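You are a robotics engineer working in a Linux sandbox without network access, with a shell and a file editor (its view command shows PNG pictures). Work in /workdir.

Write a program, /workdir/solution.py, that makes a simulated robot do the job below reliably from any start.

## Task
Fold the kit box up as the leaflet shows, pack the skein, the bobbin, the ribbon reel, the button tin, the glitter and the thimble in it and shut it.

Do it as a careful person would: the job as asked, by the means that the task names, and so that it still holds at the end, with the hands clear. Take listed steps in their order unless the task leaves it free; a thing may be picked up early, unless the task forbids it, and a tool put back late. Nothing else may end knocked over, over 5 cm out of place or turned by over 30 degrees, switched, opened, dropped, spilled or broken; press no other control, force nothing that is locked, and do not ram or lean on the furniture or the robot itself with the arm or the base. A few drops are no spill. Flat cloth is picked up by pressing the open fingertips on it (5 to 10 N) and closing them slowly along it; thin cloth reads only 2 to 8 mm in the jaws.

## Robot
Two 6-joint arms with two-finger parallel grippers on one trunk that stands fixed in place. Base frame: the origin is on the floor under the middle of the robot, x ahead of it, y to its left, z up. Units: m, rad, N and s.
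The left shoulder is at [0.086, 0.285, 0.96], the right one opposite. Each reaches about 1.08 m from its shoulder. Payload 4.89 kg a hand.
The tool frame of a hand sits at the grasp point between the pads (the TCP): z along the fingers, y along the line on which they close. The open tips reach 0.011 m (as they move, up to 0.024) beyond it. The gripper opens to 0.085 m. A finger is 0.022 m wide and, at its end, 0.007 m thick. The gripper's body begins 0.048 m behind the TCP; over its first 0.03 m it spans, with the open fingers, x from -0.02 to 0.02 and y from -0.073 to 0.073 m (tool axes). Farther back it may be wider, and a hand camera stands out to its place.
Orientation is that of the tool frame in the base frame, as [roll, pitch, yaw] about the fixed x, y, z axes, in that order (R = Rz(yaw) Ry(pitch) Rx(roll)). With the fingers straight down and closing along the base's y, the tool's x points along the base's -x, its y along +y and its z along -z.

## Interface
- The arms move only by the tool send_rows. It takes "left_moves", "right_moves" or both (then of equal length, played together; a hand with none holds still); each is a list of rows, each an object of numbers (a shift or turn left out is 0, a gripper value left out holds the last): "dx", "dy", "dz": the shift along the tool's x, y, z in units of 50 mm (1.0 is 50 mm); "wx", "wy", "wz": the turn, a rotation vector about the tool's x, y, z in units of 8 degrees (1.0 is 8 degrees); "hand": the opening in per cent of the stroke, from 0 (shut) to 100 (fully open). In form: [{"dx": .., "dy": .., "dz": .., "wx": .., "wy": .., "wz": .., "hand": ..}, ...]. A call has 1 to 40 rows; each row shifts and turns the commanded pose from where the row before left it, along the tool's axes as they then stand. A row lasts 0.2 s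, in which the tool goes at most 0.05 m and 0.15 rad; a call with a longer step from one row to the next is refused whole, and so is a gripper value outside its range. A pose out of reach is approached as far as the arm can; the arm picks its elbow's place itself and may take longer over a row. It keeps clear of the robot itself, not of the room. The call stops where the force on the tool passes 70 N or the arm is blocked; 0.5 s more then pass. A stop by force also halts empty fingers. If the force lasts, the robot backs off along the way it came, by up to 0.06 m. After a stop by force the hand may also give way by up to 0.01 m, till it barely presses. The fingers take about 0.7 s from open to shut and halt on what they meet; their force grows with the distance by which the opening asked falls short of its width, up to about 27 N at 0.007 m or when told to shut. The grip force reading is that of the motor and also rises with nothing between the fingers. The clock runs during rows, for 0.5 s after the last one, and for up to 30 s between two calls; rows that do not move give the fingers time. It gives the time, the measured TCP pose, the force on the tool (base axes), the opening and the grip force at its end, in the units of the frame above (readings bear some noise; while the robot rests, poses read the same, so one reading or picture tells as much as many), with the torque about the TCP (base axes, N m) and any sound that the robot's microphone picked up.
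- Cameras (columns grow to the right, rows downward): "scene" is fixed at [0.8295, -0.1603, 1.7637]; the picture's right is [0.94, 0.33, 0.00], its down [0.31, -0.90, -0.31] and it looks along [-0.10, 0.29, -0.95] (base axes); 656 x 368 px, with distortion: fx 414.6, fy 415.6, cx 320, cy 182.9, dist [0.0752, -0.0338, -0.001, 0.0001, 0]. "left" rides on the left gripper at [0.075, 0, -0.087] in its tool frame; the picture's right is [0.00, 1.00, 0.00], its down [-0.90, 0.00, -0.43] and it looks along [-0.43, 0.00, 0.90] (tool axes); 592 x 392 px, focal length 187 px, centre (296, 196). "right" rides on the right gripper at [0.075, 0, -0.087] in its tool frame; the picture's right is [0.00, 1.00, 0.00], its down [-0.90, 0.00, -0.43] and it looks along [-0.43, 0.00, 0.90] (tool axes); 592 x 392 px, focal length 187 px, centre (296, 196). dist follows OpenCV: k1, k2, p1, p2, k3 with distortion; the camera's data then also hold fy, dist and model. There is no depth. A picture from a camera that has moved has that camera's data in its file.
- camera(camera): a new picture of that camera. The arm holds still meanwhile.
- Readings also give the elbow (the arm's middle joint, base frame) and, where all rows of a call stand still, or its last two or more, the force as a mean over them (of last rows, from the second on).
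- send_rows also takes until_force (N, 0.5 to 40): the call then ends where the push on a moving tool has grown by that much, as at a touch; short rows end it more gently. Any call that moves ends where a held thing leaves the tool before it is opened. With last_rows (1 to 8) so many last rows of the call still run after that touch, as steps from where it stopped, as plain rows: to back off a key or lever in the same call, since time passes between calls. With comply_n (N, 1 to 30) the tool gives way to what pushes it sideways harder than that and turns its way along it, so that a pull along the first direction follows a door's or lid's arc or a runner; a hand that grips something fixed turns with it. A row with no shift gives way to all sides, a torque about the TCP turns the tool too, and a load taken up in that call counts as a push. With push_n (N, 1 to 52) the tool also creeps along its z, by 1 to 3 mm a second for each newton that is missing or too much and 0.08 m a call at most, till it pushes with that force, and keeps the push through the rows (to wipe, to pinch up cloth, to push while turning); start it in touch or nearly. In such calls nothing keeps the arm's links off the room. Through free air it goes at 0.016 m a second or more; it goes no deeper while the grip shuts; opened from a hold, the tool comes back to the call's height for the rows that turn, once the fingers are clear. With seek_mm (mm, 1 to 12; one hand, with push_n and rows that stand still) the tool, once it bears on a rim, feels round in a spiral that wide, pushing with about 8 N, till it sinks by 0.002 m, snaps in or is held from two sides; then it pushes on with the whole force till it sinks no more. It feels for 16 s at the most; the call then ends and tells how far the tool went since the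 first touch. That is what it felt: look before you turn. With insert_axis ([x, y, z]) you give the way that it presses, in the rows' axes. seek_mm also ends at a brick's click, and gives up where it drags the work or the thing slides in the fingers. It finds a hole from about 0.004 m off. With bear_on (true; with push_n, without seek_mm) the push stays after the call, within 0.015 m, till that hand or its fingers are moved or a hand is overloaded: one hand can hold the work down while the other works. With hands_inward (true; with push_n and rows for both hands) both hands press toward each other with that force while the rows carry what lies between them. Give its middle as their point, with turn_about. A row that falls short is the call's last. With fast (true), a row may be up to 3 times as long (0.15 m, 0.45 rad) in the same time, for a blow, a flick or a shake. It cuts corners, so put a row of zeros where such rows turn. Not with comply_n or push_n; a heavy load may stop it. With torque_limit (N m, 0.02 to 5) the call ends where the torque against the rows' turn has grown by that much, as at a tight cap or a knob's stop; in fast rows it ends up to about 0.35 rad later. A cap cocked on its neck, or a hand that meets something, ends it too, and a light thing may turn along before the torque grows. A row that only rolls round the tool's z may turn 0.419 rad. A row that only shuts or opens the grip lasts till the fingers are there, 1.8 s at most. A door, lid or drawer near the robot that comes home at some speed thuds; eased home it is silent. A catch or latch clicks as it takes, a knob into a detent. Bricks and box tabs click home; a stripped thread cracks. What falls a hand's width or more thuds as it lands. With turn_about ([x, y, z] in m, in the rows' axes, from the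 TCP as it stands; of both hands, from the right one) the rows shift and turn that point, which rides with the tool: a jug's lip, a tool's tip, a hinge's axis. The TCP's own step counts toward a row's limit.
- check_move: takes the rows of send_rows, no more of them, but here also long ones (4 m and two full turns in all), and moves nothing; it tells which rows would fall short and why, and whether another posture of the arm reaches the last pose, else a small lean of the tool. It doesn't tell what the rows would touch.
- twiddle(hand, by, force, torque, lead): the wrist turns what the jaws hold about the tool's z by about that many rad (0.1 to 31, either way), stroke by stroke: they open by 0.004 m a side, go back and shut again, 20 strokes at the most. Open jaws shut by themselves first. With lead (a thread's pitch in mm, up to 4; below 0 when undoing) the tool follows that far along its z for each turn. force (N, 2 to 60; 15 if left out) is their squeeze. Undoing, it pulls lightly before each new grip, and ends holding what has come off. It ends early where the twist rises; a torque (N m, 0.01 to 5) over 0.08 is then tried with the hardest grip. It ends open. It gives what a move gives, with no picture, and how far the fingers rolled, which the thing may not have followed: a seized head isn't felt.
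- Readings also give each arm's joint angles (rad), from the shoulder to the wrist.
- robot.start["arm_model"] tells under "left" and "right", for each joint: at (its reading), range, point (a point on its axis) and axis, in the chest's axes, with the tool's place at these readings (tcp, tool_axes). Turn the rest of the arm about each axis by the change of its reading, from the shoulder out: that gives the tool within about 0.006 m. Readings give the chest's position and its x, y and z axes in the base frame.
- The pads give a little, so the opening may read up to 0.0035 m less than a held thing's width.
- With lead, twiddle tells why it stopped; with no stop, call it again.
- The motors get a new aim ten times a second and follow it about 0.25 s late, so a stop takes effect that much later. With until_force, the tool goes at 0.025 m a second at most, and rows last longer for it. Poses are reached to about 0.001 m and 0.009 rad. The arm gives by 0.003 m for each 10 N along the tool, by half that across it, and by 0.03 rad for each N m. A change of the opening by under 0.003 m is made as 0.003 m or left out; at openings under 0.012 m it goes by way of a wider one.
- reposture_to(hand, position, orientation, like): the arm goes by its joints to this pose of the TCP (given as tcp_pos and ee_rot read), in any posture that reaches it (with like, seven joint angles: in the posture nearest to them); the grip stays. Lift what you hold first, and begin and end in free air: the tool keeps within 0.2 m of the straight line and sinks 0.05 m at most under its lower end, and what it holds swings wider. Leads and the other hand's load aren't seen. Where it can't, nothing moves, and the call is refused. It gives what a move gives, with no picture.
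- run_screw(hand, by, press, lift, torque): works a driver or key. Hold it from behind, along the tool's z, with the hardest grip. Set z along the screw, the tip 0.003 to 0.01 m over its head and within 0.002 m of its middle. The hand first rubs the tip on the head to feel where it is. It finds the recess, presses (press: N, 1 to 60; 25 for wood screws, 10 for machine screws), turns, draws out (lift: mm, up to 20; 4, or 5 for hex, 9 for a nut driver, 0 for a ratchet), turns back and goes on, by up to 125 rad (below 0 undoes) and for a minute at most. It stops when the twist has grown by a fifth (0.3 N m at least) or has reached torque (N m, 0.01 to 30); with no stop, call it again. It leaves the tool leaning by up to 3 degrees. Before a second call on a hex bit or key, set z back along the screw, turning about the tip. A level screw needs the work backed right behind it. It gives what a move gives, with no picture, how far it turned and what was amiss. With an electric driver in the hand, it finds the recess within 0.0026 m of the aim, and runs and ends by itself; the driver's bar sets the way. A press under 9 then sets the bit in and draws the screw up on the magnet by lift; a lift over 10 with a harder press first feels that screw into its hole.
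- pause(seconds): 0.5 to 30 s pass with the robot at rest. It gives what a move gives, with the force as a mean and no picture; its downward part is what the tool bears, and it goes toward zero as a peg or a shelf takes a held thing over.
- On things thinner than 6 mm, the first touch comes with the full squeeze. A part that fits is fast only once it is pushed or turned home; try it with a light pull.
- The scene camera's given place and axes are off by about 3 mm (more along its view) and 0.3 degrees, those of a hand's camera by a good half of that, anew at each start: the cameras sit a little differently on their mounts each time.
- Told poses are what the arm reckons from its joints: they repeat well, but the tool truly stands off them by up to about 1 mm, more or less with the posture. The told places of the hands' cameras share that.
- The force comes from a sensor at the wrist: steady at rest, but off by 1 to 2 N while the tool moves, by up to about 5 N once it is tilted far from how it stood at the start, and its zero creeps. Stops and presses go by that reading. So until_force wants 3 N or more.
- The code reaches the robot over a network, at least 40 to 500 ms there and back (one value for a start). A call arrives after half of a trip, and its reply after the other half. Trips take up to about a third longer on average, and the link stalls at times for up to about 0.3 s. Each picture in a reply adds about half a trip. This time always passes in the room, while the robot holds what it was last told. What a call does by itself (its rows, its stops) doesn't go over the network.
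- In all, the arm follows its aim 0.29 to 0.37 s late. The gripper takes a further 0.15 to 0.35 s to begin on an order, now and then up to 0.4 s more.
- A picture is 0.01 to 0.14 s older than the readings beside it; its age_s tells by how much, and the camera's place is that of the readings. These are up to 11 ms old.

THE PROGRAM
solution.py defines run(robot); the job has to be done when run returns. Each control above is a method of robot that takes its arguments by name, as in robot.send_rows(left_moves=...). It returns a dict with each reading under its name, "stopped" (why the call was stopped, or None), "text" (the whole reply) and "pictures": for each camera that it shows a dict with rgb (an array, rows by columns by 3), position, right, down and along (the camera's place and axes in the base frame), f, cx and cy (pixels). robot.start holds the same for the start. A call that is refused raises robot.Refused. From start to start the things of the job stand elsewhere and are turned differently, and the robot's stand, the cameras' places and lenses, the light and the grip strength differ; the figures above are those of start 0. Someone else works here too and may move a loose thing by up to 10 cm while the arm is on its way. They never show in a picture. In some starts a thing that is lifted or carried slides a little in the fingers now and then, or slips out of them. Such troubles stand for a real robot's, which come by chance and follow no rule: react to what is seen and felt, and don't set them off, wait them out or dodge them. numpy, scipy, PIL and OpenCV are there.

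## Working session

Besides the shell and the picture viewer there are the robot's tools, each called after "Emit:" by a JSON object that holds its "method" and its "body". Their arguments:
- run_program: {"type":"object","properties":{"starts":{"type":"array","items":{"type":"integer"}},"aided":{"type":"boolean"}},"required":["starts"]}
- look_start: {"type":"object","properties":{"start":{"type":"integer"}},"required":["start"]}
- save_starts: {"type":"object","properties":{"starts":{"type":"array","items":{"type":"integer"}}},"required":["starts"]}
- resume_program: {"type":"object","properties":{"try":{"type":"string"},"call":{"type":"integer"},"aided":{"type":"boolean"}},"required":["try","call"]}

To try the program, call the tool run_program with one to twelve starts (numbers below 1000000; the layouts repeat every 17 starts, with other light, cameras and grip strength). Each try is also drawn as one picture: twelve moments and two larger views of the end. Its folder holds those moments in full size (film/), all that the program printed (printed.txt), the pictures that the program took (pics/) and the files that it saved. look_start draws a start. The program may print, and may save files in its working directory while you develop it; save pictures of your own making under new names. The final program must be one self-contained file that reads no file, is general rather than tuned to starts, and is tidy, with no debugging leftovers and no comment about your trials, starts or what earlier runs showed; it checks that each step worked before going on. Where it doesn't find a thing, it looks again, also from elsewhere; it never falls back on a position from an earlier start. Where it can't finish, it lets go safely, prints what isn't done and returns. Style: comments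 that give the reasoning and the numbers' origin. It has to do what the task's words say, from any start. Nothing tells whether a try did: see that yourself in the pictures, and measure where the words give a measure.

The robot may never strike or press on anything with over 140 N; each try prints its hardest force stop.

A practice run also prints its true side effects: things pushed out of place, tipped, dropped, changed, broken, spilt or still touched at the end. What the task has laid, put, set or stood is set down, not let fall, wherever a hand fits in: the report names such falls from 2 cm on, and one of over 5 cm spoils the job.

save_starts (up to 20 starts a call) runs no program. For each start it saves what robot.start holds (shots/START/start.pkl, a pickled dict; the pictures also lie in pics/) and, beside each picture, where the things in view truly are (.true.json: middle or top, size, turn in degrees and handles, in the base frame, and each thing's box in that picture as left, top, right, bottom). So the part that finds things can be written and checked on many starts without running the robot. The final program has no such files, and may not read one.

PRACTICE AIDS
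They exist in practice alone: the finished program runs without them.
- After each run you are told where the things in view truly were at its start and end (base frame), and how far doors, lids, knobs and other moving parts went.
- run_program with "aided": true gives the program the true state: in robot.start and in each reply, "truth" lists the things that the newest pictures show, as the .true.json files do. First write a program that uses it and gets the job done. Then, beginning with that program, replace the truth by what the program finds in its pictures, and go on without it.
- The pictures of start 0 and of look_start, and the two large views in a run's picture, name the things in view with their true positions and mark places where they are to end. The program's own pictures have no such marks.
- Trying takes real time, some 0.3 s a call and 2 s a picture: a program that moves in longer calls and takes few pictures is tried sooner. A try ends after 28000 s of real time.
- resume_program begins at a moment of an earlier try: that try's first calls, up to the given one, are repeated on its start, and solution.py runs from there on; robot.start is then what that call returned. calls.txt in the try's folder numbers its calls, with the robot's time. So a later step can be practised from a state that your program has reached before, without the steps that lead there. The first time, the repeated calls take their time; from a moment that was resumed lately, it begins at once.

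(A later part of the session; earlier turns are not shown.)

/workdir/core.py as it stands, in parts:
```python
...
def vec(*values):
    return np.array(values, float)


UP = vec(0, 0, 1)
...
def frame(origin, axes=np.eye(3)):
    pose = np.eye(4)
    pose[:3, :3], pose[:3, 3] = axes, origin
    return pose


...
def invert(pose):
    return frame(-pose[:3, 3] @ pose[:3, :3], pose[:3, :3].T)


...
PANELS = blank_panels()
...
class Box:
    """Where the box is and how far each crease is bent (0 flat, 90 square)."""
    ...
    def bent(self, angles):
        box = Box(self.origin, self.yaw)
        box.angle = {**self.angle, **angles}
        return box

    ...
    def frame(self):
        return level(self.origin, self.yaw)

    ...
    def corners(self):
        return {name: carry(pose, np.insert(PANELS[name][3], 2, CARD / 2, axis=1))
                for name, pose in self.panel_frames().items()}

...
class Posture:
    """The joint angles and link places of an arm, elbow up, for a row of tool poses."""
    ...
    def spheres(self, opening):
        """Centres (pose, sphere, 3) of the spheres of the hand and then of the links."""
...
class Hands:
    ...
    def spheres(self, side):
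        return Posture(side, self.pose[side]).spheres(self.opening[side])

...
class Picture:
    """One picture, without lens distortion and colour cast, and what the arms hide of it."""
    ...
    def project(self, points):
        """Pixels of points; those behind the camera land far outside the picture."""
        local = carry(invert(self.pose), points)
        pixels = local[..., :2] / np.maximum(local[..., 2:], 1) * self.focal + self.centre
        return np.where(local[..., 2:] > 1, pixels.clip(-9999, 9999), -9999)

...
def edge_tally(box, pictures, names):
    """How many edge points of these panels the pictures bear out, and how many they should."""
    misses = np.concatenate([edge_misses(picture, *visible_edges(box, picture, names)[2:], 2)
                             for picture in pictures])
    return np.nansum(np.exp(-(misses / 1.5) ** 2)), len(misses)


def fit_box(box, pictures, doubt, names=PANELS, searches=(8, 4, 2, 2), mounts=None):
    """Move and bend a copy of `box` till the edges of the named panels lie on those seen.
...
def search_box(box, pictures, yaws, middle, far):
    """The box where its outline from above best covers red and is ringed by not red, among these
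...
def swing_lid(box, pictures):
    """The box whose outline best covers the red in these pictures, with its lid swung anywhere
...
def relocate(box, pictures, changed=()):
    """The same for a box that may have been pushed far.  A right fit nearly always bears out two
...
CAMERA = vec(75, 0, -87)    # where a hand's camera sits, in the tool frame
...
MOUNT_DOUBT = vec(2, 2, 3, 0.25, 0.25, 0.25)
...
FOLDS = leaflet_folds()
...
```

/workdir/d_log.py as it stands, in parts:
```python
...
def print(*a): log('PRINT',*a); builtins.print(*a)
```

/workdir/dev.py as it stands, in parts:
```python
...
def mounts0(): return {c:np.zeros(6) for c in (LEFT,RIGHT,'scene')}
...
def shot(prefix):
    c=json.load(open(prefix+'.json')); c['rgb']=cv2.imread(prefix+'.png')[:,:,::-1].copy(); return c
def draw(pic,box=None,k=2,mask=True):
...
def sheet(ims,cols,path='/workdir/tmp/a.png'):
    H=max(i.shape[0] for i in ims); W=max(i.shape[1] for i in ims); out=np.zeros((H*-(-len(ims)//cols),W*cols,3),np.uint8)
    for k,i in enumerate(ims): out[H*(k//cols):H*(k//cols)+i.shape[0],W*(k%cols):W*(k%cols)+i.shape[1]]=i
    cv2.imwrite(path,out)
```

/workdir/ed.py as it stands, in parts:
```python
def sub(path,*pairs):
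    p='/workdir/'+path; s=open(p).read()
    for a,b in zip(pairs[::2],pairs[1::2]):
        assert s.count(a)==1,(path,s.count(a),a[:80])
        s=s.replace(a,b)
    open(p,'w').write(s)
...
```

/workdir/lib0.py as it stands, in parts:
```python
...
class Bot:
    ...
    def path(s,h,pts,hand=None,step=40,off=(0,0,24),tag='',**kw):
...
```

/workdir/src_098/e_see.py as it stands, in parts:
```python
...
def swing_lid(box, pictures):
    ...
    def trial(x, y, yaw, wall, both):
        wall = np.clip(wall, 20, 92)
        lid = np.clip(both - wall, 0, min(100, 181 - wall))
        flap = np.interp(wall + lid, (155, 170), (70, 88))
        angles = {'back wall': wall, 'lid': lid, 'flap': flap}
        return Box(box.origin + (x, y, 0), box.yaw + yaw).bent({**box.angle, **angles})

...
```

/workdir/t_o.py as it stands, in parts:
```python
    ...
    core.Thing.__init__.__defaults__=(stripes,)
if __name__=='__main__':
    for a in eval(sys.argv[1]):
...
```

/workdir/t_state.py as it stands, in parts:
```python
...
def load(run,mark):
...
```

```bash
cd /workdir && cat dev.py t_lid.py t_state.py t_reach7.py d_log.py d_run.py d_x.py build.py; ls runs/098_start117/pics | tail -60; tail -20 runs/098_start117/printed.txt
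```

```text
from core import *
import core,json,pickle,glob,time,lay
np.set_printoptions(suppress=True,precision=2,linewidth=200)
def mounts0(): return {c:np.zeros(6) for c in (LEFT,RIGHT,'scene')}
def pose_of(d,h): return frame(np.array(d[h+'_tcp_pos'])*1000,Rotation.from_euler('xyz',d[h+'_ee_rot']).as_matrix())
def arms_of(d): return [Posture(h,pose_of(d,h)).spheres(min(85,d[h+'_width']*1000)) for h in (LEFT,RIGHT)]
def start_pics(i):
    d=pickle.load(open(f'/workdir/shots/{i}/start.pkl','rb')); m=mounts0()
    return [Picture(s,c,arms_of(d),m) for c,s in d['pictures'].items()]
def shot(prefix):
    c=json.load(open(prefix+'.json')); c['rgb']=cv2.imread(prefix+'.png')[:,:,::-1].copy(); return c
def draw(pic,box=None,k=2,mask=True):
    im=np.clip(pic.rgb,0,255).astype(np.uint8)[:,:,::-1].copy()
    if mask: im[pic.clear<0.5,0]=np.clip(im[pic.clear<0.5,0].astype(int)+70,0,255)
    im=cv2.resize(im,None,fx=k,fy=k,interpolation=cv2.INTER_CUBIC)
    if box is not None:
        n,pl,px,nr,ln=visible_edges(box,pic,PANELS); m=edge_misses(pic,px,nr,ln,2)
        for p,mm in zip(px,m):
            cv2.circle(im,tuple(np.round(((p+0.5)*k-0.5)*8).astype(int).tolist()),8,(0,255,0) if abs(mm)<1 else (0,255,255) if abs(mm)<3 else (255,0,255),-1,cv2.LINE_AA,3)
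    return im
def sheet(ims,cols,path='/workdir/tmp/a.png'):
    H=max(i.shape[0] for i in ims); W=max(i.shape[1] for i in ims); out=np.zeros((H*-(-len(ims)//cols),W*cols,3),np.uint8)
    for k,i in enumerate(ims): out[H*(k//cols):H*(k//cols)+i.shape[0],W*(k%cols):W*(k%cols)+i.shape[1]]=i
    cv2.imwrite(path,out)
from recs import *
def cover(box,masks):
    total=0; corners=box.corners().values()
    for picture,red in masks.items():
        shape=np.zeros(red.shape,np.uint8)
        for c in corners:
            cv2.fillPoly(shape,[np.round(4*picture.project(c)-2).astype(np.int32)],1,shift=3)
        total+=cv2.mean(red,shape)[0]*cv2.countNonZero(shape)
    return total
def swing_lid(box,pictures):
    masks={p:cv2.resize(p.clear*np.clip((p.redness-0.25)/0.1,-1,1),None,fx=.5,fy=.5,interpolation=cv2.INTER_AREA) for p in pictures}
    def trial(x,y,yaw,wall,both):
        wall=np.clip(wall,20,92); both=np.clip(both,wall,181)
        return Box(box.origin+(x,y,0),box.yaw+yaw).bent({**box.angle,'back wall':wall,'lid':both-wall,'flap':np.interp(both,(155,170),(70,88))})
    found=[]
    for start in ((88,180),(85,150),(50,98),(32,33)):
        best=vec(0,0,0,*start); score=cover(trial(*best),masks)
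        for size in (8,4,2,1):
            while True:
                tries=[best+size*way for way in np.vstack([np.diag([2,2,.7,2,1]),-np.diag([2,2,.7,2,1])])]
                scores=[cover(trial(*t),masks) for t in tries]
                if max(scores)<=score: break
                best,score=tries[np.argmax(scores)],max(scores)
        found.append((score,trial(*best)))
    print('   ',[(round(s),round(b.angle['back wall']),round(b.angle['lid'])) for s,b in found])
    return max(found,key=lambda f:f[0])[1]
for run in ('044_start0','044_start9'):
    R=load(run); last=R[-5:]
    T={}
    for e in last: T.update(e['truth'])
    print(run,[(k,T['kit box '+k]['now']) for k in('back wall','lid')])
    tb=T.get('kit box') or T['kit box inside top']; c=1000*vec(*tb['centre'])
    for sel in ([1,3],[2,4],[0,2,4],[1],[2],[0]):
      for off in (vec(0,0,0),vec(-15,15,0)):
        b=last[-1]['box'].bent({}); b.origin+=off
        t0=time.time(); P=[last[i]['pic'] for i in sel]; b=swing_lid(b,P); b2,sure=locate(b,P)
        print(sel,'err',(b.origin-c)[:2],'bw %.0f lid %.0f'%(b.angle['back wall'],b.angle['lid']),'| fit',(b2.origin-c)[:2],'bw %.0f lid %.0f'%(b2.angle['back wall'],b2.angle['lid']),sure,edge_tally(b2,P,PANELS),'%.1fs'%(time.time()-t0))
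# load a saved state offline: job=load(run,mark)
from dev import *
import core,pickle
from fake import Fake
def load(run,mark):
    st=pickle.load(open(f'/workdir/runs/{run}/states.pkl','rb'))[mark]
    j=Job(Fake(0)); j.__dict__.update(st['job']); j.room.__dict__.update(st['room'])
    o,y,a=st['room']['box']; j.room.box=Box(o,y); j.room.box.angle=a
    j.room.things={}
    for n,d in st['room']['things'].items(): t=Thing.__new__(Thing); t.__dict__.update(d); t.lies=0<t.tip<180; j.room.things[n]=t
    j.hands.pose,j.hands.opening,j.hands.zero=st['pose'],st['opening'],st['zero']
    return j
from t_state import *
import time,sys
j=load('093_start97','pack the bobbin'); j.hands.live=False
j.room.box=j.box.moved(level(vec(617,150,740),-1)); j.room.leaflet=level(vec(712,443,740),-4)
P={'ribbon reel':(964,362),'button tin':(842,73),'glitter':(968,151),'thimble':(864,171)}
for others in (P,{k:v for k,v in P.items() if k!='glitter'},{}):
  for x in (1113,1116,1119,1122,1125):
    j.room.things={n:Thing(n,level(vec(*p,740),0),0) for n,p in others.items()}; name='bobbin'; j.room.things[name]=Thing(name,level(vec(x,175,740.2),0),0); t=time.time()
    try:
        w=plan_pack(j,name); g=w.arguments[2]; z=g[:3,2] if w.script is slide else (j.room.things[name].frame@g)[:3,2]
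        print(len(others),x,w.script.__name__,'cost %.1f'%w.cost,'lean %.0f'%np.degrees(np.arccos(-z[2])),'gap %.0f spare %.2f'%(w.trial.least,w.trial.spare),g[:3,3].round(),g[2,:2].round(2),'%.1fs'%(time.time()-t))
    except NoWay as e: print(len(others),x,e,'%.1fs'%(time.time()-t))


# ---- development harness (not part of the final program) ----
import pickle,traceback,base64,builtins,time
np.set_printoptions(suppress=True,precision=1,linewidth=200)
REC=[]; NCALL=[0]; JOB=[None]; STATES={}; TRUTH={}
def log(*a):
    with open('log.txt','a') as f: builtins.print(*a,file=f)
_call=RealHands.call
def _logged(self,control,**kw):
    r=_call(self,control,**kw); NCALL[0]+=1
    if control=='camera':
        tt=r.get('truth') or []; tt=tt.get('things',tt) if isinstance(tt,dict) else tt
        TRUTH.clear(); TRUTH.update({t['name']:t for t in tt})
        REC.append(dict({k:v for k,v in {**self.reply,**r}.items() if k not in('arm_model','pictures')},n=NCALL[0],box=box_state(self.room.box),mounts=copy.deepcopy(JOB[0].mounts),
            pictures={c:{k:v for k,v in s.items() if k!='rgb'} for c,s in r['pictures'].items()}))
        log(NCALL[0],'  pic',kw['camera'],true_line(self.room.box))
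    else:
        ex=[l[:170] for l in r['text'].split('\n') if l and not l.startswith(('left','right','chest','time_s')) and 'as much as was asked' not in l and 'stops so far' not in l]
        out=[]
        for s in OTHER:
            if s+'_moves' in kw or norm(self.force(s))>3:
                p=carry(self.measured(s),TIP); f=self.force(s); b=self.room.box
                if b is not None: p=carry(invert(b.frame),p); f=f@b.frame[:3,:3]
                out.append(f"{s[0].upper() if s+'_moves' in kw else s[0]}{p.round(1)} F{f.round(0)} w{self.width(s):.1f}"+(f" g{r[s+'_grip_force']:.0f}" if self.width(s)>1.5 and r[s+'_grip_force']>1 else ''))
        log(NCALL[0],'t%.0f'%r['time_s'],' '.join(out),('STOP '+str(r['stopped'])[:75]) if r['stopped'] else '',ex or '')
    return r
RealHands.call=_logged
def box_state(b): return None if b is None else (b.origin.copy(),b.yaw,dict(b.angle))
TNAME={'right side':'left side','left side':'right side','right front ear':'left front ear','left front ear':'right front ear','right back ear':'left back ear','left back ear':'right back ear','right wing':'left lid wing','left wing':'right lid wing','flap':'lid flap'}
def short(n): return ''.join(w[0] for w in n.split()) if ' ' in n else n
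def true_line(b):
    if not TRUTH or b is None: return ''
    out=[]
    if 'kit box' in TRUTH:
        t=TRUTH['kit box']; out.append(f"true@{carry(invert(b.frame),1000*vec(*t['centre']))[:2]} {wrap(t['yaw']-90-b.yaw):.1f} tilt{t['tilt']}")
    for n in PANELS:
        t=TRUTH.get('kit box '+TNAME.get(n,n))
        if t and 'now' in t and abs(t['now'])>1: out.append(f"{short(n)}={t['now']:.0f}")
    for n in SIZES:
        t=TRUTH.get(n)
        if t and (n not in LAST or norm(vec(*t['centre'])-LAST[n]['centre'])>0.004 or t['tilt']!=LAST[n]['tilt']):
            LAST[n]=t; log('    TRUE',n,1000*vec(*t['centre']),'inbox',carry(invert(b.frame),1000*vec(*t['centre'])),'yaw',t['yaw'],'tilt',t['tilt'])
    return ' '.join(out)
LAST={}
def mark(name):
    j=JOB[0]; log('=====',name,'call',NCALL[0])
    st={k:v for k,v in j.__dict__.items() if k not in('hands','room','load')}
    room=dict(j.room.__dict__); room['box']=box_state(j.room.box); room['things']={n:dict(t.__dict__) for n,t in j.room.things.items()}
    STATES[name]=dict(n=NCALL[0],job=copy.deepcopy(st),room=copy.deepcopy(room),pose=dict(j.hands.pose),opening=dict(j.hands.opening),zero=dict(j.hands.zero))
    pickle.dump(STATES,open('states.pkl','wb')); pickle.dump(REC,open('rec.pkl','wb'))
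def restore(robot,sts):
    extra='left_tcp_pos' not in robot.start
    class R:
        Refused=robot.Refused
        start=robot.pause(seconds=0.5) if extra else robot.start
        def __getattr__(s,k): return getattr(robot,k)
    j=Job(R()); st=min(sts,key=lambda st:sum(sum(apart(st['pose'][s],j.hands.pose[s])) for s in OTHER)); JOB[0]=j; j.__dict__.update(st['job']); j.room.__dict__.update(st['room']); NCALL[0]=st['n']+extra
    o,y,a=st['room']['box']; j.room.box=Box(o,y); j.room.box.angle=a
    j.room.things={}
    for n,d in st['room']['things'].items(): t=Thing.__new__(Thing); t.__dict__.update(d); t.lies=0<t.tip<180; j.room.things[n]=t
    j.hands.pose,j.hands.opening,j.hands.zero=st['pose'],st['opening'],st['zero']
    return j
def guarded(f):
    def run(robot):
        try: f(robot)
        except Exception:
            log(traceback.format_exc()); builtins.print(traceback.format_exc()[-500:])
        pickle.dump(REC,open('rec.pkl','wb'))
    return run

NAMES=list(SIZES)
def est_line(b):
    return f"est@{b.origin.round(1)} {b.yaw:.1f} "+' '.join(f"{short(n)}={a:.0f}" for n,a in b.angle.items() if abs(a)>1)
_locate=locate
def locate(box,pictures,changed=()):
    b,sure=_locate(box,pictures,changed)
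    log('    locate',len(pictures),'%.1f'%sure,[f'{x:.0f}/{y}' for x,y in [edge_tally(b,pictures,n) for n in [PANELS,*([n] for n in changed)]]],est_line(b),'|',true_line(b))
    return b,sure
_begin=Job.begin
def begin(self,way):
    log('    begin %.1f'%way.cost,way.script.__name__,[a if not isinstance(a,np.ndarray) else '' for a in way.arguments],'least %.0f'%way.trial.least,(carry(invert(self.box.frame),carry(way.stand.pose,TIP)).round(),(way.stand.pose[:3,2]@self.box.frame[:3,:3]).round(2).tolist()) if way.stand and way.stand.force else '')
    _begin(self,way)
Job.begin=begin
def true_things(job):
    for n in NAMES:
        if n in TRUTH: job.room.things[n]=Thing(n,level(vec(*1000*vec(*TRUTH[n]['centre'][:2]),job.room.top),TRUTH[n]['yaw'] if n=='skein' else 0))

_follow=RealHands.follow
def follow(self,side,poses,opening):
    n=NCALL[0]; _follow(self,side,poses,opening)
    if NCALL[0]>n:
        m=self.measured(side); b=self.pose[side]
        log('    off',side[0],(m[:3,3]-b[:3,3]).round(1),Rotation.from_matrix(m[:3,:3]@b[:3,:3].T).as_rotvec(degrees=True).round(1))
RealHands.follow=follow
def snap(job,*cams):
    for c in cams or ('scene',): job.picture(c)

def print(*a): log('PRINT',*a); builtins.print(*a)


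_steps=steps
def steps():
    for purpose,step,args in _steps():
        def wrapped(job,*a,step=step,purpose=purpose):
            JOB[0]=job
            try: step(job,*a)
            except Exception:
                log(traceback.format_exc()); raise
            mark(purpose)
        yield purpose,wrapped,args
_find=find
def find(job,name):
    _find(job,name); t=job.room.things[name]; s=''
    if name in LAST: s=' err %.0f'%norm(t.frame[:2,3]-1000*vec(*LAST[name]['centre'][:2]))
    log('    found',name,t.frame[:2,3],'tip',t.tip,'yaw %.0f'%azimuth(t.frame[:3,0]),'inbox',carry(invert(job.box.frame),t.frame[:3,3])[:2],s)
_near=match_near
def match_near(room,thing,pictures):
    m=_near(room,thing,pictures)
    if m.views>0.5: log('      near',thing.name,thing.tip,'%.2f/%.1f'%m[1:],len(pictures))
    return m
run=guarded(run)
_mv=RealHands.move
def _move(self,tracks,*a,**k):
    if k.get('until_force')==9 and k.get('close'): log('FLAP'); snap(JOB[0],*tracks)
    return _mv(self,tracks,*a,**k)
RealHands.move=_move

@guarded
def run(robot):
    job=restore(robot,SAVED); h=job.hands
    job.room.box=job.box.moved(level(vec(554.2,370.1,739.4),10.5)); hand=-1; side,other=LEFT,RIGHT
    h.pose[side]=hanging(job,hand,65); h.pose[other]=holding(job,hand,*HOLD); h.opening={LEFT:0,RIGHT:0}
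    hold=functools.partial(holding,job,hand)
    ways=((70, 15, 86), (75, 17, 84), (79, 19, 83), (83, 21, 82), (86, 22, 81))
    st=h.steps({side:[rolling(job,u,hand*4,z) for u,z,_ in ways],other:[hold(u,HOLD[1]) for _,_,u in ways]},3)
    for i in range(1,len(st[side][0])):
        h.move({s:[st[s][0][i]] for s in st},step=4,close=True)
        log('      torque',h.reply['left_ft_torque'],h.reply['right_ft_torque'])
        if i>3:
            job.picture(RIGHT); job.picture(LEFT)
        if i in (6,8): job.picture('scene')
import glob,sys
src=''.join(open(f).read() for f in sorted(glob.glob('/workdir/src/*.py')))
open('/workdir/core.py','w').write(src.rstrip()+'\n')
if len(sys.argv)>1:
    extra=''.join(open(f).read() for f in sys.argv[1:] if f!='final')
    open('/workdir/solution.py','w').write(src.rstrip()+'\n'+extra)
464_left.json
464_left.png
465_right.json
465_right.png
476_left.json
476_left.png
477_right.json
477_right.png
492_left.json
492_left.png
493_right.json
493_right.png
494_scene.json
494_scene.png
496_right.json
496_right.png
498_right.json
498_right.png
500_right.json
500_right.png
503_left.json
503_left.png
504_right.json
504_right.png
515_left.json
515_left.png
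516_right.json
516_right.png
531_left.json
531_left.png
532_right.json
532_right.png
533_scene.json
533_scene.png
535_right.json
535_right.png
537_right.json
537_right.png
539_right.json
539_right.png
542_left.json
542_left.png
543_right.json
543_right.png
553_left.json
553_left.png
554_right.json
554_right.png
570_left.json
570_left.png
571_right.json
571_right.png
572_scene.json
572_scene.png
574_right.json
574_right.png
576_right.json
576_right.png
578_right.json
578_right.png
The left wing gave trouble: stopped in row 7 (left hand): the force on the tool passed its limit at 70 N (the readings are from after the stop)
The left wing is 83 degrees short
The lid stands 9 degrees open
The lid stands 9 degrees open
The lid stands 9 degrees open
The lid stands 9 degrees open
Stopped: the lid could not be shut.
Not done: shut the lid.
```

```bash
cd /workdir && export OMP_NUM_THREADS=1 OPENBLAS_NUM_THREADS=1 && python build.py final && cat src/b_box.py && sed -n 296,312p src/d_hands.py && python - <<'E'
import json
print(json.load(open('runs/098_start117/pics/574_right.json')))
E
ls runs/098_start117; tail -12 runs/098_start117/calls.txt | cut -c1-300
```

```text
# ---------------------------------------------------------------------------------------------
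# The box
# ---------------------------------------------------------------------------------------------

# The blank's sizes, measured on pictures of it lying flat.
CARD = 3.0                  # thickness; the creases hinge at half of it
HALF_U, HALF_V = 86.5, 91.5  # the floor, from its middle to the creases
WALL = 51.5                 # front and back wall, crease to crease
SIDE = 50.7                 # side wall, crease to free edge
INNER = 47.5                # inner front wall, crease to free edge
LID = 163.0                 # lid, crease to crease
FLAP = 42.5                 # tuck flap and lid wings, crease to free edge


def both_halves(half):
    return half + [(u, -v) for u, v in reversed(half)]


def blank_panels():
    """For each panel: its parent, a point of its crease, the way away from it, its outline."""
    panels = {'floor': (None, (0, 0), (0, 0), both_halves([(-86.5, 91.5), (86.5, 91.5)]))}
    for s, hand in ((-1, RIGHT), (1, LEFT)):
        side = [(-83, 91.5), (83, 91.5), (83, 142.2), (-83, 142.2)]
        panels[f'{hand} side'] = ('floor', (0, s * 91.5), (0, s), [(u, s * v) for u, v in side])
        ear = [(83, 94), (142, 94), (142, 130), (123, 140), (83, 140)]
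        for e, end in ((1, 'front'), (-1, 'back')):
            panels[f'{hand} {end} ear'] = (f'{hand} side', (e * 83, s * 117), (e, 0),
                                           [(e * u, s * v) for u, v in ear])
    inner = [(144.5, 88), (192, 85), (192, 66), (195, 66), (195, 34), (192, 34)]
    panels.update({
        'front wall': ('floor', (86.5, 0), (1, 0), both_halves([(86.5, 91), (138, 91)])),
        'wall top': ('front wall', (138, 0), (1, 0), both_halves([(138, 88), (144.5, 88)])),
        'inner wall': ('wall top', (144.5, 0), (1, 0), both_halves(inner)),
        'back wall': ('floor', (-86.5, 0), (-1, 0), both_halves([(-138, 91), (-86.5, 91)])),
        'lid': ('back wall', (-138, 0), (-1, 0), both_halves([(-301, 87), (-138, 87)])),
        'flap': ('lid', (-301, 0), (-1, 0), both_halves([(-343.5, 70), (-301, 82)])),
    })
    wing = [(-293, 87), (-145, 87), (-150, 101), (-160, 114), (-174, 124), (-190, 129.5),
            (-277, 129.5)]
    for s, hand in ((-1, RIGHT), (1, LEFT)):
        panels[f'{hand} wing'] = ('lid', (-235, s * 87), (0, s), [(u, s * v) for u, v in wing])
    return {name: (parent, vec(*crease, CARD / 2), vec(*out, 0), np.array(outline, float))
            for name, (parent, crease, out, outline) in panels.items()}


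PANELS = blank_panels()
# What stands square and fast once the inner wall's tabs are in their slots.
LOCKED = ('right side', 'left side', 'right front ear', 'left front ear', 'front wall', 'wall top',
          'inner wall')


class Box:
    """Where the box is and how far each crease is bent (0 flat, 90 square)."""

    def __init__(self, origin, yaw):
        self.origin, self.yaw = vec(*origin), yaw
        self.angle = dict.fromkeys(PANELS, 0.0)

    def bent(self, angles):
        box = Box(self.origin, self.yaw)
        box.angle = {**self.angle, **angles}
        return box

    def moved(self, pose):
        return Box(pose[:3, 3], azimuth(pose[:3, 0])).bent(self.angle)

    @property
    def frame(self):
        return level(self.origin, self.yaw)

    def panel_frames(self):
        """For each panel, the pose that takes its place in the flat blank to where it is now."""
        frames = {}
        for name, (parent, crease, out, _) in PANELS.items():
            axes = turn((out[1], -out[0], 0), self.angle[name])
            fold = frame(crease - axes @ crease, axes)
            frames[name] = frames[parent] @ fold if parent else self.frame
        return frames

    def corners(self):
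        return {name: carry(pose, np.insert(PANELS[name][3], 2, CARD / 2, axis=1))
                for name, pose in self.panel_frames().items()}

    def solids(self):
        """The panels that stand up from the table, as obstacles."""
        solids = []
        for name, pose in self.panel_frames().items():
            if pose[2, 2] < cos(4) or pose[2, 3] > self.origin[2] + CARD:
                low, high = PANELS[name][3].min(0), PANELS[name][3].max(0)
                middle = frame(vec(*(low + high) / 2, CARD / 2))
                solids.append(Solid(pose @ middle, (*(high - low) / 2, CARD / 2)))
        return solids

    def pose(self, point, axes, spot=None):
        """The tool pose that puts a spot of the hand (the shut tips) at a point of this frame."""
        return self.frame @ frame(point - axes @ (TIP if spot is None else spot), axes)


def swung(crease, out, radius, angle, above=0, up=UP):
    """The point of a panel bent by `angle` that lies `radius` from its crease and `above` its
    middle plane (positive on the inner face)."""
    along, normal = out * cos(angle) + up * sin(angle), up * cos(angle) - out * sin(angle)
    return crease + radius * along + above * normal


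        count, options = len(poses) - 1, {'until_force': until_force} if until_force else {}
        holding = [side for side in OTHER if self.holds(side) and not close]
        for first in range(0, count, 40):
            last = min(first + 40, count)
            self.call('send_rows', **{f'{side}_moves': rows[side][first:last] for side in rows},
                      **options)
            for side, (poses, openings) in steps.items():
                self.pose[side], self.opening[side] = poses[last], openings[last]
            stopped = self.reply['stopped']
            if not stopped:
                continue
            if until_force and 'as was asked' in stopped:
                # The robot then aims at the point of the way that the tool got to.
                for side, (poses, _) in steps.items():
                    fine = np.concatenate([between(*ends, 60) for ends in zip(poses, poses[1:])])
                    here = self.measured(side)
                    self.pose[side] = min(fine, key=lambda pose: sum(apart(pose, here)))
{'position': [0.5917, 0.2044, 1.0639], 'right': [0.9385, 0.3452, -0.0037], 'down': [0.313, -0.8461, 0.4315], 'along': [0.1458, -0.4061, -0.9021], 'f': 187.2, 'cx': 296.0, 'cy': 196.0, 'age_s': 0.025}
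calls.txt
film
film.png
pics
printed.txt
solution.py
518 1043.8 s send_rows
519 1046.6 s send_rows
520 1049.6 s send_rows
521 1049.7 s camera
522 1049.9 s camera
523 1050.1 s camera
524 1057.0 s send_rows
525 1057.1 s camera
526 1061.8 s send_rows
527 1061.9 s camera
528 1064.2 s send_rows
529 1064.4 s camera
```

```bash
cd /workdir && export OMP_NUM_THREADS=1 OPENBLAS_NUM_THREADS=1 && cat > t_117.py <<'E'
from dev import *
import sys
def pics(run,names):
    m=mounts0(); out=[]
    for n in names:
        cam=n.split('_')[1]; s=shot(f'/workdir/runs/{run}/pics/{n}'); arms=[]
        p=Picture(s,cam,[],m)
        if cam!='scene':
            R=np.column_stack([(-0.9,0,-0.43)]*0+[(0,1,0),(-0.903,0,-0.43),(-0.43,0,0.903)])
            tool_pose=p.told@invert(frame(CAMERA,R))
            arms=[Posture(cam,tool_pose).spheres(85)]
            p=Picture(s,cam,arms,m)
        out.append(p)
    return out
def shut_box(x,y,yaw,wall=90,lid=91,flap=90):
    b=Box(vec(x,y,740),yaw)
    for f in FOLDS.values(): b=b.bent(f.angles)
    return b.bent({'back wall':wall,'lid':lid,'flap':flap})
def line(b): return f"@{b.origin.round(1)} {b.yaw:.1f} bw {b.angle['back wall']:.1f} lid {b.angle['lid']:.1f} flap {b.angle['flap']:.1f}"
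if __name__=='__main__':
    P=pics('098_start117',['574_right','576_right','578_right'])
    b=shut_box(601,175,-4)
    s=swing_lid(b,P); print('swing',line(s))
    f,e=relocate(s,P); print('fit',line(f),e,edge_tally(f,P,PANELS))
    f2,e=relocate(b,P); print('fit from shut',line(f2),e,edge_tally(f2,P,PANELS))
    ims=[]
    for p in P:
        for bb in (s,f2):
            im=draw(p,bb,3,False)
            for c in bb.corners().values():
                cv2.polylines(im,[np.round((p.project(c)+0.5)*3).astype(np.int32)],True,(255,128,0),1)
            c=(p.project(b.origin+30*UP)*3).astype(int); ims.append(im[max(c[1]-270,0):c[1]+270,max(c[0]-330,0):c[0]+330])
    sheet(ims,2)
E
python t_117.py
```

```text
swing @[601. 173. 740.] -3.3 bw 92.0 lid 88.0 flap 88.0
fit @[600.9 173.6 740. ] -4.0 bw 90.1 lid 88.0 flap 88.0 0.7782655607168522 (np.float64(196.0691873062853), 356)
fit from shut @[605.  173.5 740. ] -3.8 bw 85.8 lid 91.7 flap 90.0 0.6507591799933903 (np.float64(244.88587325260548), 396)
```

View /workdir/tmp/a.png

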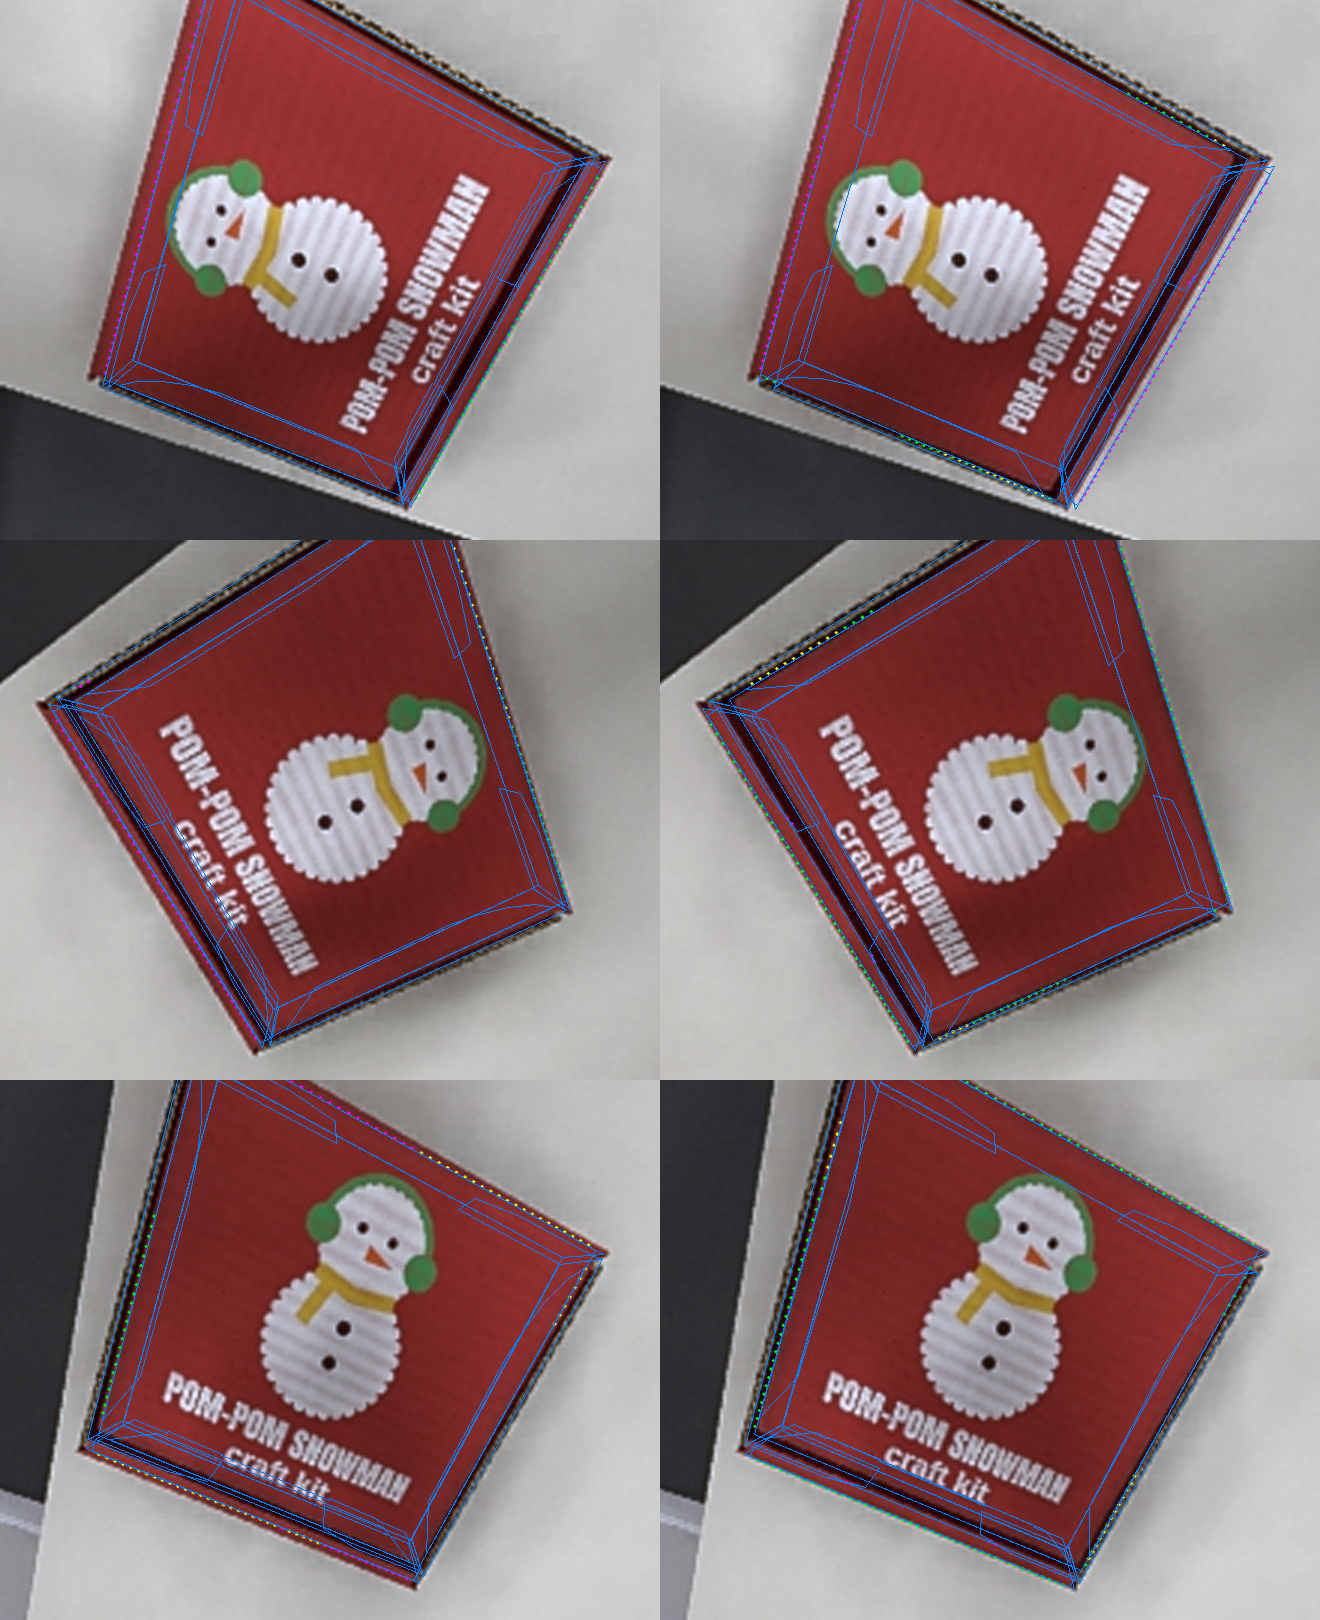

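```bash
cd /workdir && export OMP_NUM_THREADS=1 OPENBLAS_NUM_THREADS=1 && ls runs/098_start117/pics | grep png | head -24 | tr '\n' ' ' && cat > t_117b.py <<'E'
from t_117 import *
import os
run='098_start117'
names=sorted(n[:-4] for n in os.listdir(f'runs/{run}/pics') if n.endswith('png'))
def pics2(run,names,m):
    out=pics(run,names)
    for p in out: p.mounts=m
    return out
m=mounts0()
S=pics2(run,names[:8],m)
box=search_box(Box((0,0,740),0),S[:3],range(-180,180,4),vec(600,100),560)
box=fit_box(box,S[:3],dict(x=20,y=20,yaw=5),mounts=MOUNT_DOUBT)[0]
box=fit_box(box,S,dict(x=5,y=5,yaw=1),mounts=MOUNT_DOUBT)[0]
print(box.origin,box.yaw,m,edge_tally(box,S,PANELS))
for last in (['570_left','571_right','572_scene','574_right','576_right','578_right'],['531_left','532_right','533_scene','535_right','537_right','539_right']):
    P=pics2(run,last,m)
    b=shut_box(601,175,-4)
    s=swing_lid(b,P[:3]); print('swing3',line(s))
    s=swing_lid(s,P); print('swing',line(s))
    f,e=relocate(s,P); print('fit',line(f),e,edge_tally(f,P,PANELS))
    f2,e=relocate(b,P); print('fit from shut',line(f2),e,edge_tally(f2,P,PANELS))
ims=[]
for p in P:
    bb=f
    im=draw(p,bb,2,True)
    for c in bb.corners().values():
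        cv2.polylines(im,[np.round((p.project(c)+0.5)*2).astype(np.int32)],True,(255,128,0),1)
    c=(p.project(b.origin+30*UP)*2).astype(int); ims.append(im[max(c[1]-220,0):c[1]+220,max(c[0]-250,0):c[0]+250])
sheet(ims,3)
E
python t_117b.py
```

```text
000_left.png 000_right.png 000_scene.png 004_left.png 006_left.png 010_right.png 013_right.png 015_right.png 027_left.png 029_left.png 031_left.png 034_left.png 038_left.png 039_right.png 060_left.png 061_right.png 064_left.png 065_right.png 073_left.png 074_right.png 078_left.png 079_right.png 098_left.png 099_right.png [655.29 313.87 740.  ] 6.5348795853204065 {'left': array([-0.06, -0.16, -1.56, -0.04, -0.06, -0.21]), 'right': array([ 1.67, -1.19,  2.15,  0.01,  0.19, -0.03]), 'scene': array([ 1.3 , -0.01,  0.35,  0.02,  0.02, -0.03])} (np.float64(2047.058685770272), 2239)
swing3 @[601. 179. 740.] -3.3 bw 92.0 lid 88.0 flap 88.0
swing @[601. 177. 740.] -4.0 bw 92.0 lid 88.0 flap 88.0
fit @[603.  176.5 740. ] -3.8 bw 87.2 lid 84.2 flap 88.0 0.393653390936069 (np.float64(573.7896295882244), 1050)
fit from shut @[602.7 176.2 740. ] -3.8 bw 87.2 lid 91.5 flap 90.0 0.3722515278512676 (np.float64(610.6022900406335), 730)
swing3 @[599. 177. 740.] -4.7 bw 92.0 lid 89.0 flap 88.0
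swing @[599. 177. 740.] -4.7 bw 92.0 lid 88.0 flap 88.0
fit @[600.5 176.5 740. ] -3.7 bw 87.0 lid 84.2 flap 88.0 0.4066636608017261 (np.float64(571.2452835385186), 1052)
fit from shut @[600.2 176.3 740. ] -3.8 bw 87.1 lid 91.4 flap 90.0 0.3879527929817089 (np.float64(600.6130476043063), 759)
```

View /workdir/tmp/a.png

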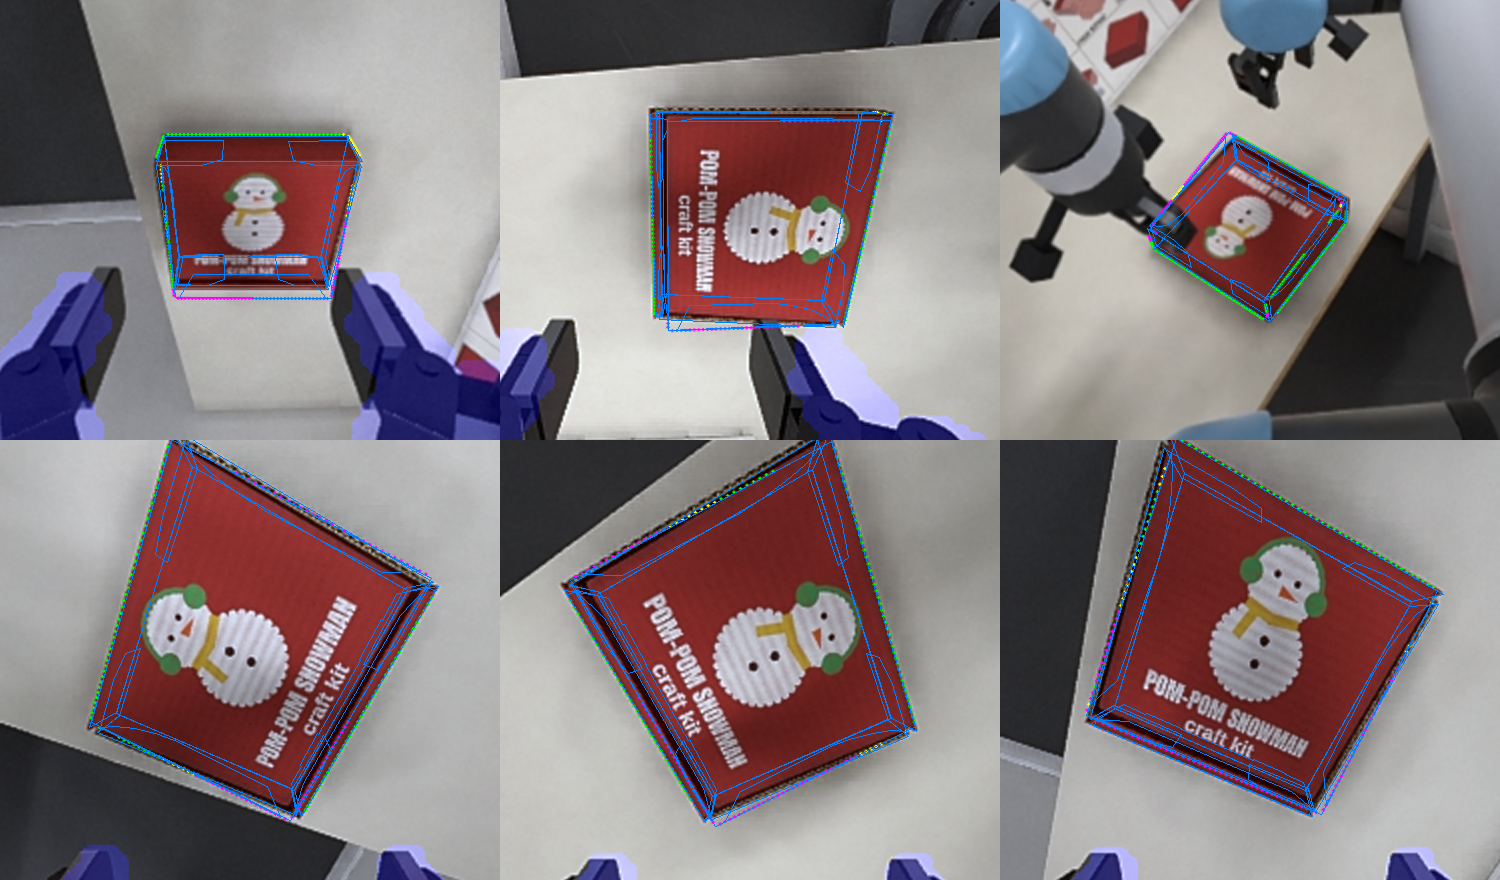

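```bash
cd /workdir && export OMP_NUM_THREADS=1 OPENBLAS_NUM_THREADS=1 && cat ed.py && cat > e.py <<'E'
from ed import *
sub('src/e_see.py',"""        wall = np.clip(wall, 20, 92)
""","""        wall = np.clip(wall, 20, 88)    # the tucked flap keeps it just short of square
""")
E
python e.py && python build.py && cat > t_117c.py <<'E'
from t_117 import *
import os,re
def pics2(run,names,m):
    out=pics(run,names)
    for p in out: p.mounts=m
    return out
for run in sys.argv[1:]:
    run=os.path.basename(run)
    names=sorted(n[:-4] for n in os.listdir(f'runs/{run}/pics') if n.endswith('png'))
    m=mounts0()
    S=pics2(run,names[:8],m)
    box=search_box(Box((0,0,740),0),S[:3],range(-180,180,4),vec(600,100),560)
    box=fit_box(box,S[:3],dict(x=20,y=20,yaw=5),mounts=MOUNT_DOUBT)[0]
    box=fit_box(box,S,dict(x=5,y=5,yaw=1),mounts=MOUNT_DOUBT)[0]
    i=max(k for k,n in enumerate(names) if 'scene' in n)
    P=pics2(run,names[i-2:i+4],m)
    if i<10: print(run,'no end'); continue
    b=search_box(shut_box(600,100,0),P,range(-44,45,4),vec(600,100),400)
    b=fit_box(b,P,dict(x=10,y=10,yaw=4))[0]
    s=swing_lid(b,P[:3]); s=swing_lid(s,P)
    f,e=relocate(s,P); print(run,'swing',line(s),'fit',line(f),'gap %.1f'%(180-f.angle['back wall']-f.angle['lid']),'%.1f'%e,np.round(edge_tally(f,P,PANELS)))
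E
time python t_117c.py runs/098_start1* runs/090_start*
```

```text
def sub(path,*pairs):
    p='/workdir/'+path; s=open(p).read()
    for a,b in zip(pairs[::2],pairs[1::2]):
        assert s.count(a)==1,(path,s.count(a),a[:80])
        s=s.replace(a,b)
    open(p,'w').write(s)
def cut(path,start,end,new):
    p='/workdir/'+path; s=open(p).read(); i=s.index(start); j=s.index(end,i+1) if end else len(s)
    open(p,'w').write(s[:i]+new+s[j:])
098_start106 swing @[498.2 302.8 740. ] 42.4 bw 88.0 lid 92.0 flap 88.0 fit @[496.5 303.1 740. ] 41.8 bw 87.6 lid 92.6 flap 88.0 gap -0.1 0.5 [426. 541.]
098_start107 swing @[571.7 -73.2 740. ] -11.2 bw 34.0 lid 0.0 flap 70.0 fit @[582.5 -77.6 740. ] -12.5 bw 32.4 lid 0.0 flap 68.3 gap 147.6 0.3 [ 636. 1236.]
098_start108 no end
098_start109 swing @[647.6  -0.9 740. ] -31.1 bw 88.0 lid 92.0 flap 88.0 fit @[647.2  -2.  740. ] -31.1 bw 87.7 lid 90.8 flap 88.0 gap 1.5 0.4 [601. 766.]
098_start110 swing @[555.  253.4 740. ] 29.8 bw 88.0 lid 92.0 flap 88.0 fit @[556.1 253.  740. ] 30.7 bw 87.4 lid 91.4 flap 88.0 gap 1.2 0.4 [474. 667.]
098_start111 swing @[556.7 207.2 740. ] 39.7 bw 88.0 lid 93.0 flap 88.0 fit @[556.6 208.7 740. ] 40.9 bw 86.3 lid 90.6 flap 88.0 gap 3.1 0.5 [458. 700.]
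098_start112 swing @[647.6  -3.2 740. ] -31.9 bw 88.0 lid 92.0 flap 88.0 fit @[646.   -3.5 740. ] -31.0 bw 87.7 lid 91.2 flap 88.0 gap 1.0 0.4 [534. 766.]
098_start113 swing @[497.8 358.2 740. ] -39.1 bw 88.0 lid 93.0 flap 88.0 fit @[496.3 356.8 740. ] -38.7 bw 88.1 lid 91.1 flap 88.0 gap 0.8 0.4 [596. 788.]
098_start114 swing @[555.9 203.8 740. ] 40.6 bw 88.0 lid 92.0 flap 88.0 fit @[556.9 203.  740. ] 41.0 bw 87.6 lid 91.2 flap 88.0 gap 1.1 0.4 [519. 553.]
098_start115 swing @[646.5  -1.9 740. ] -30.9 bw 88.0 lid 92.0 flap 88.0 fit @[647.   -2.1 740. ] -30.8 bw 87.9 lid 91.9 flap 88.0 gap 0.2 0.4 [501. 677.]
098_start116 swing @[527.6 304.6 740. ] -38.9 bw 88.0 lid 92.0 flap 88.0 fit @[525.1 301.1 740. ] -38.6 bw 87.6 lid 91.3 flap 88.0 gap 1.1 0.4 [611. 851.]
098_start117 swing @[602.7 176.3 740. ] -2.4 bw 88.0 lid 92.0 flap 88.0 fit @[602.8 176.1 740. ] -3.8 bw 87.2 lid 91.7 flap 88.0 gap 1.1 0.4 [609. 730.]
090_start82 swing @[527.3 308.2 740. ] 51.1 bw 88.0 lid 92.0 flap 88.0 fit @[527.1 308.4 740. ] 51.2 bw 87.2 lid 90.9 flap 88.0 gap 1.9 0.4 [684. 748.]
090_start83 swing @[596.3 154.2 740. ] -2.1 bw 88.0 lid 90.0 flap 88.0 fit @[594.9 153.  740. ] -2.5 bw 88.2 lid 90.7 flap 88.0 gap 1.1 0.4 [551. 693.]
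090_start84 swing @[633.  226.8 740. ] 27.5 bw 88.0 lid 92.0 flap 88.0 fit @[634.5 225.2 740. ] 27.4 bw 87.2 lid 92.9 flap 88.0 gap -0.1 0.5 [420. 565.]
090_start85 swing @[598.6 102.4 740. ] -3.1 bw 88.0 lid 92.0 flap 88.0 fit @[597.7 101.  740. ] -2.3 bw 87.8 lid 91.1 flap 88.0 gap 1.1 0.4 [505. 622.]
090_start86 swing @[551.2 332.9 740. ] -38.1 bw 86.0 lid 95.0 flap 88.0 fit @[549.9 329.2 740. ] -38.3 bw 83.7 lid 95.2 flap 88.0 gap 1.1 0.6 [447. 845.]
090_start87 swing @[495.3 304.3 740. ] 40.9 bw 88.0 lid 92.0 flap 88.0 fit @[496.3 304.  740. ] 40.9 bw 87.1 lid 92.3 flap 88.0 gap 0.6 0.4 [483. 591.]
090_start88 swing @[625.8  99.3 740. ] -2.6 bw 88.0 lid 92.0 flap 88.0 fit @[624.9 100.3 740. ] -2.9 bw 88.2 lid 91.3 flap 88.0 gap 0.6 0.5 [411. 578.]
090_start89 swing @[496.2 305.6 740. ] 40.1 bw 88.0 lid 92.0 flap 88.0 fit @[497.5 306.  740. ] 41.0 bw 86.7 lid 92.8 flap 88.0 gap 0.5 0.5 [448. 585.]
090_start90 swing @[625.7 -77.  740. ] -29.2 bw 88.0 lid 93.0 flap 88.0 fit @[625.9 -78.8 740. ] -29.2 bw 87.1 lid 90.3 flap 88.0 gap 2.7 0.4 [641. 815.]
090_start91 swing @[627.6 151.8 740. ] -3.0 bw 88.0 lid 92.0 flap 88.0 fit @[627.8 150.8 740. ] -3.2 bw 86.9 lid 92.2 flap 88.0 gap 0.9 0.4 [547. 697.]
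090_start92 swing @[645.3  -0.6 740. ] -31.1 bw 88.0 lid 92.0 flap 88.0 fit @[645.1  -1.4 740. ] -31.2 bw 87.5 lid 91.7 flap 88.0 gap 0.8 0.4 [602. 717.]
090_start93 swing @[682.4 199.4 740. ] -40.3 bw 88.0 lid 93.0 flap 88.0 fit @[682.1 200.2 740. ] -40.8 bw 87.4 lid 91.4 flap 88.0 gap 1.2 0.4 [611. 682.]
real	2m25.020s
user	2m23.130s
sys	0m0.636s
```

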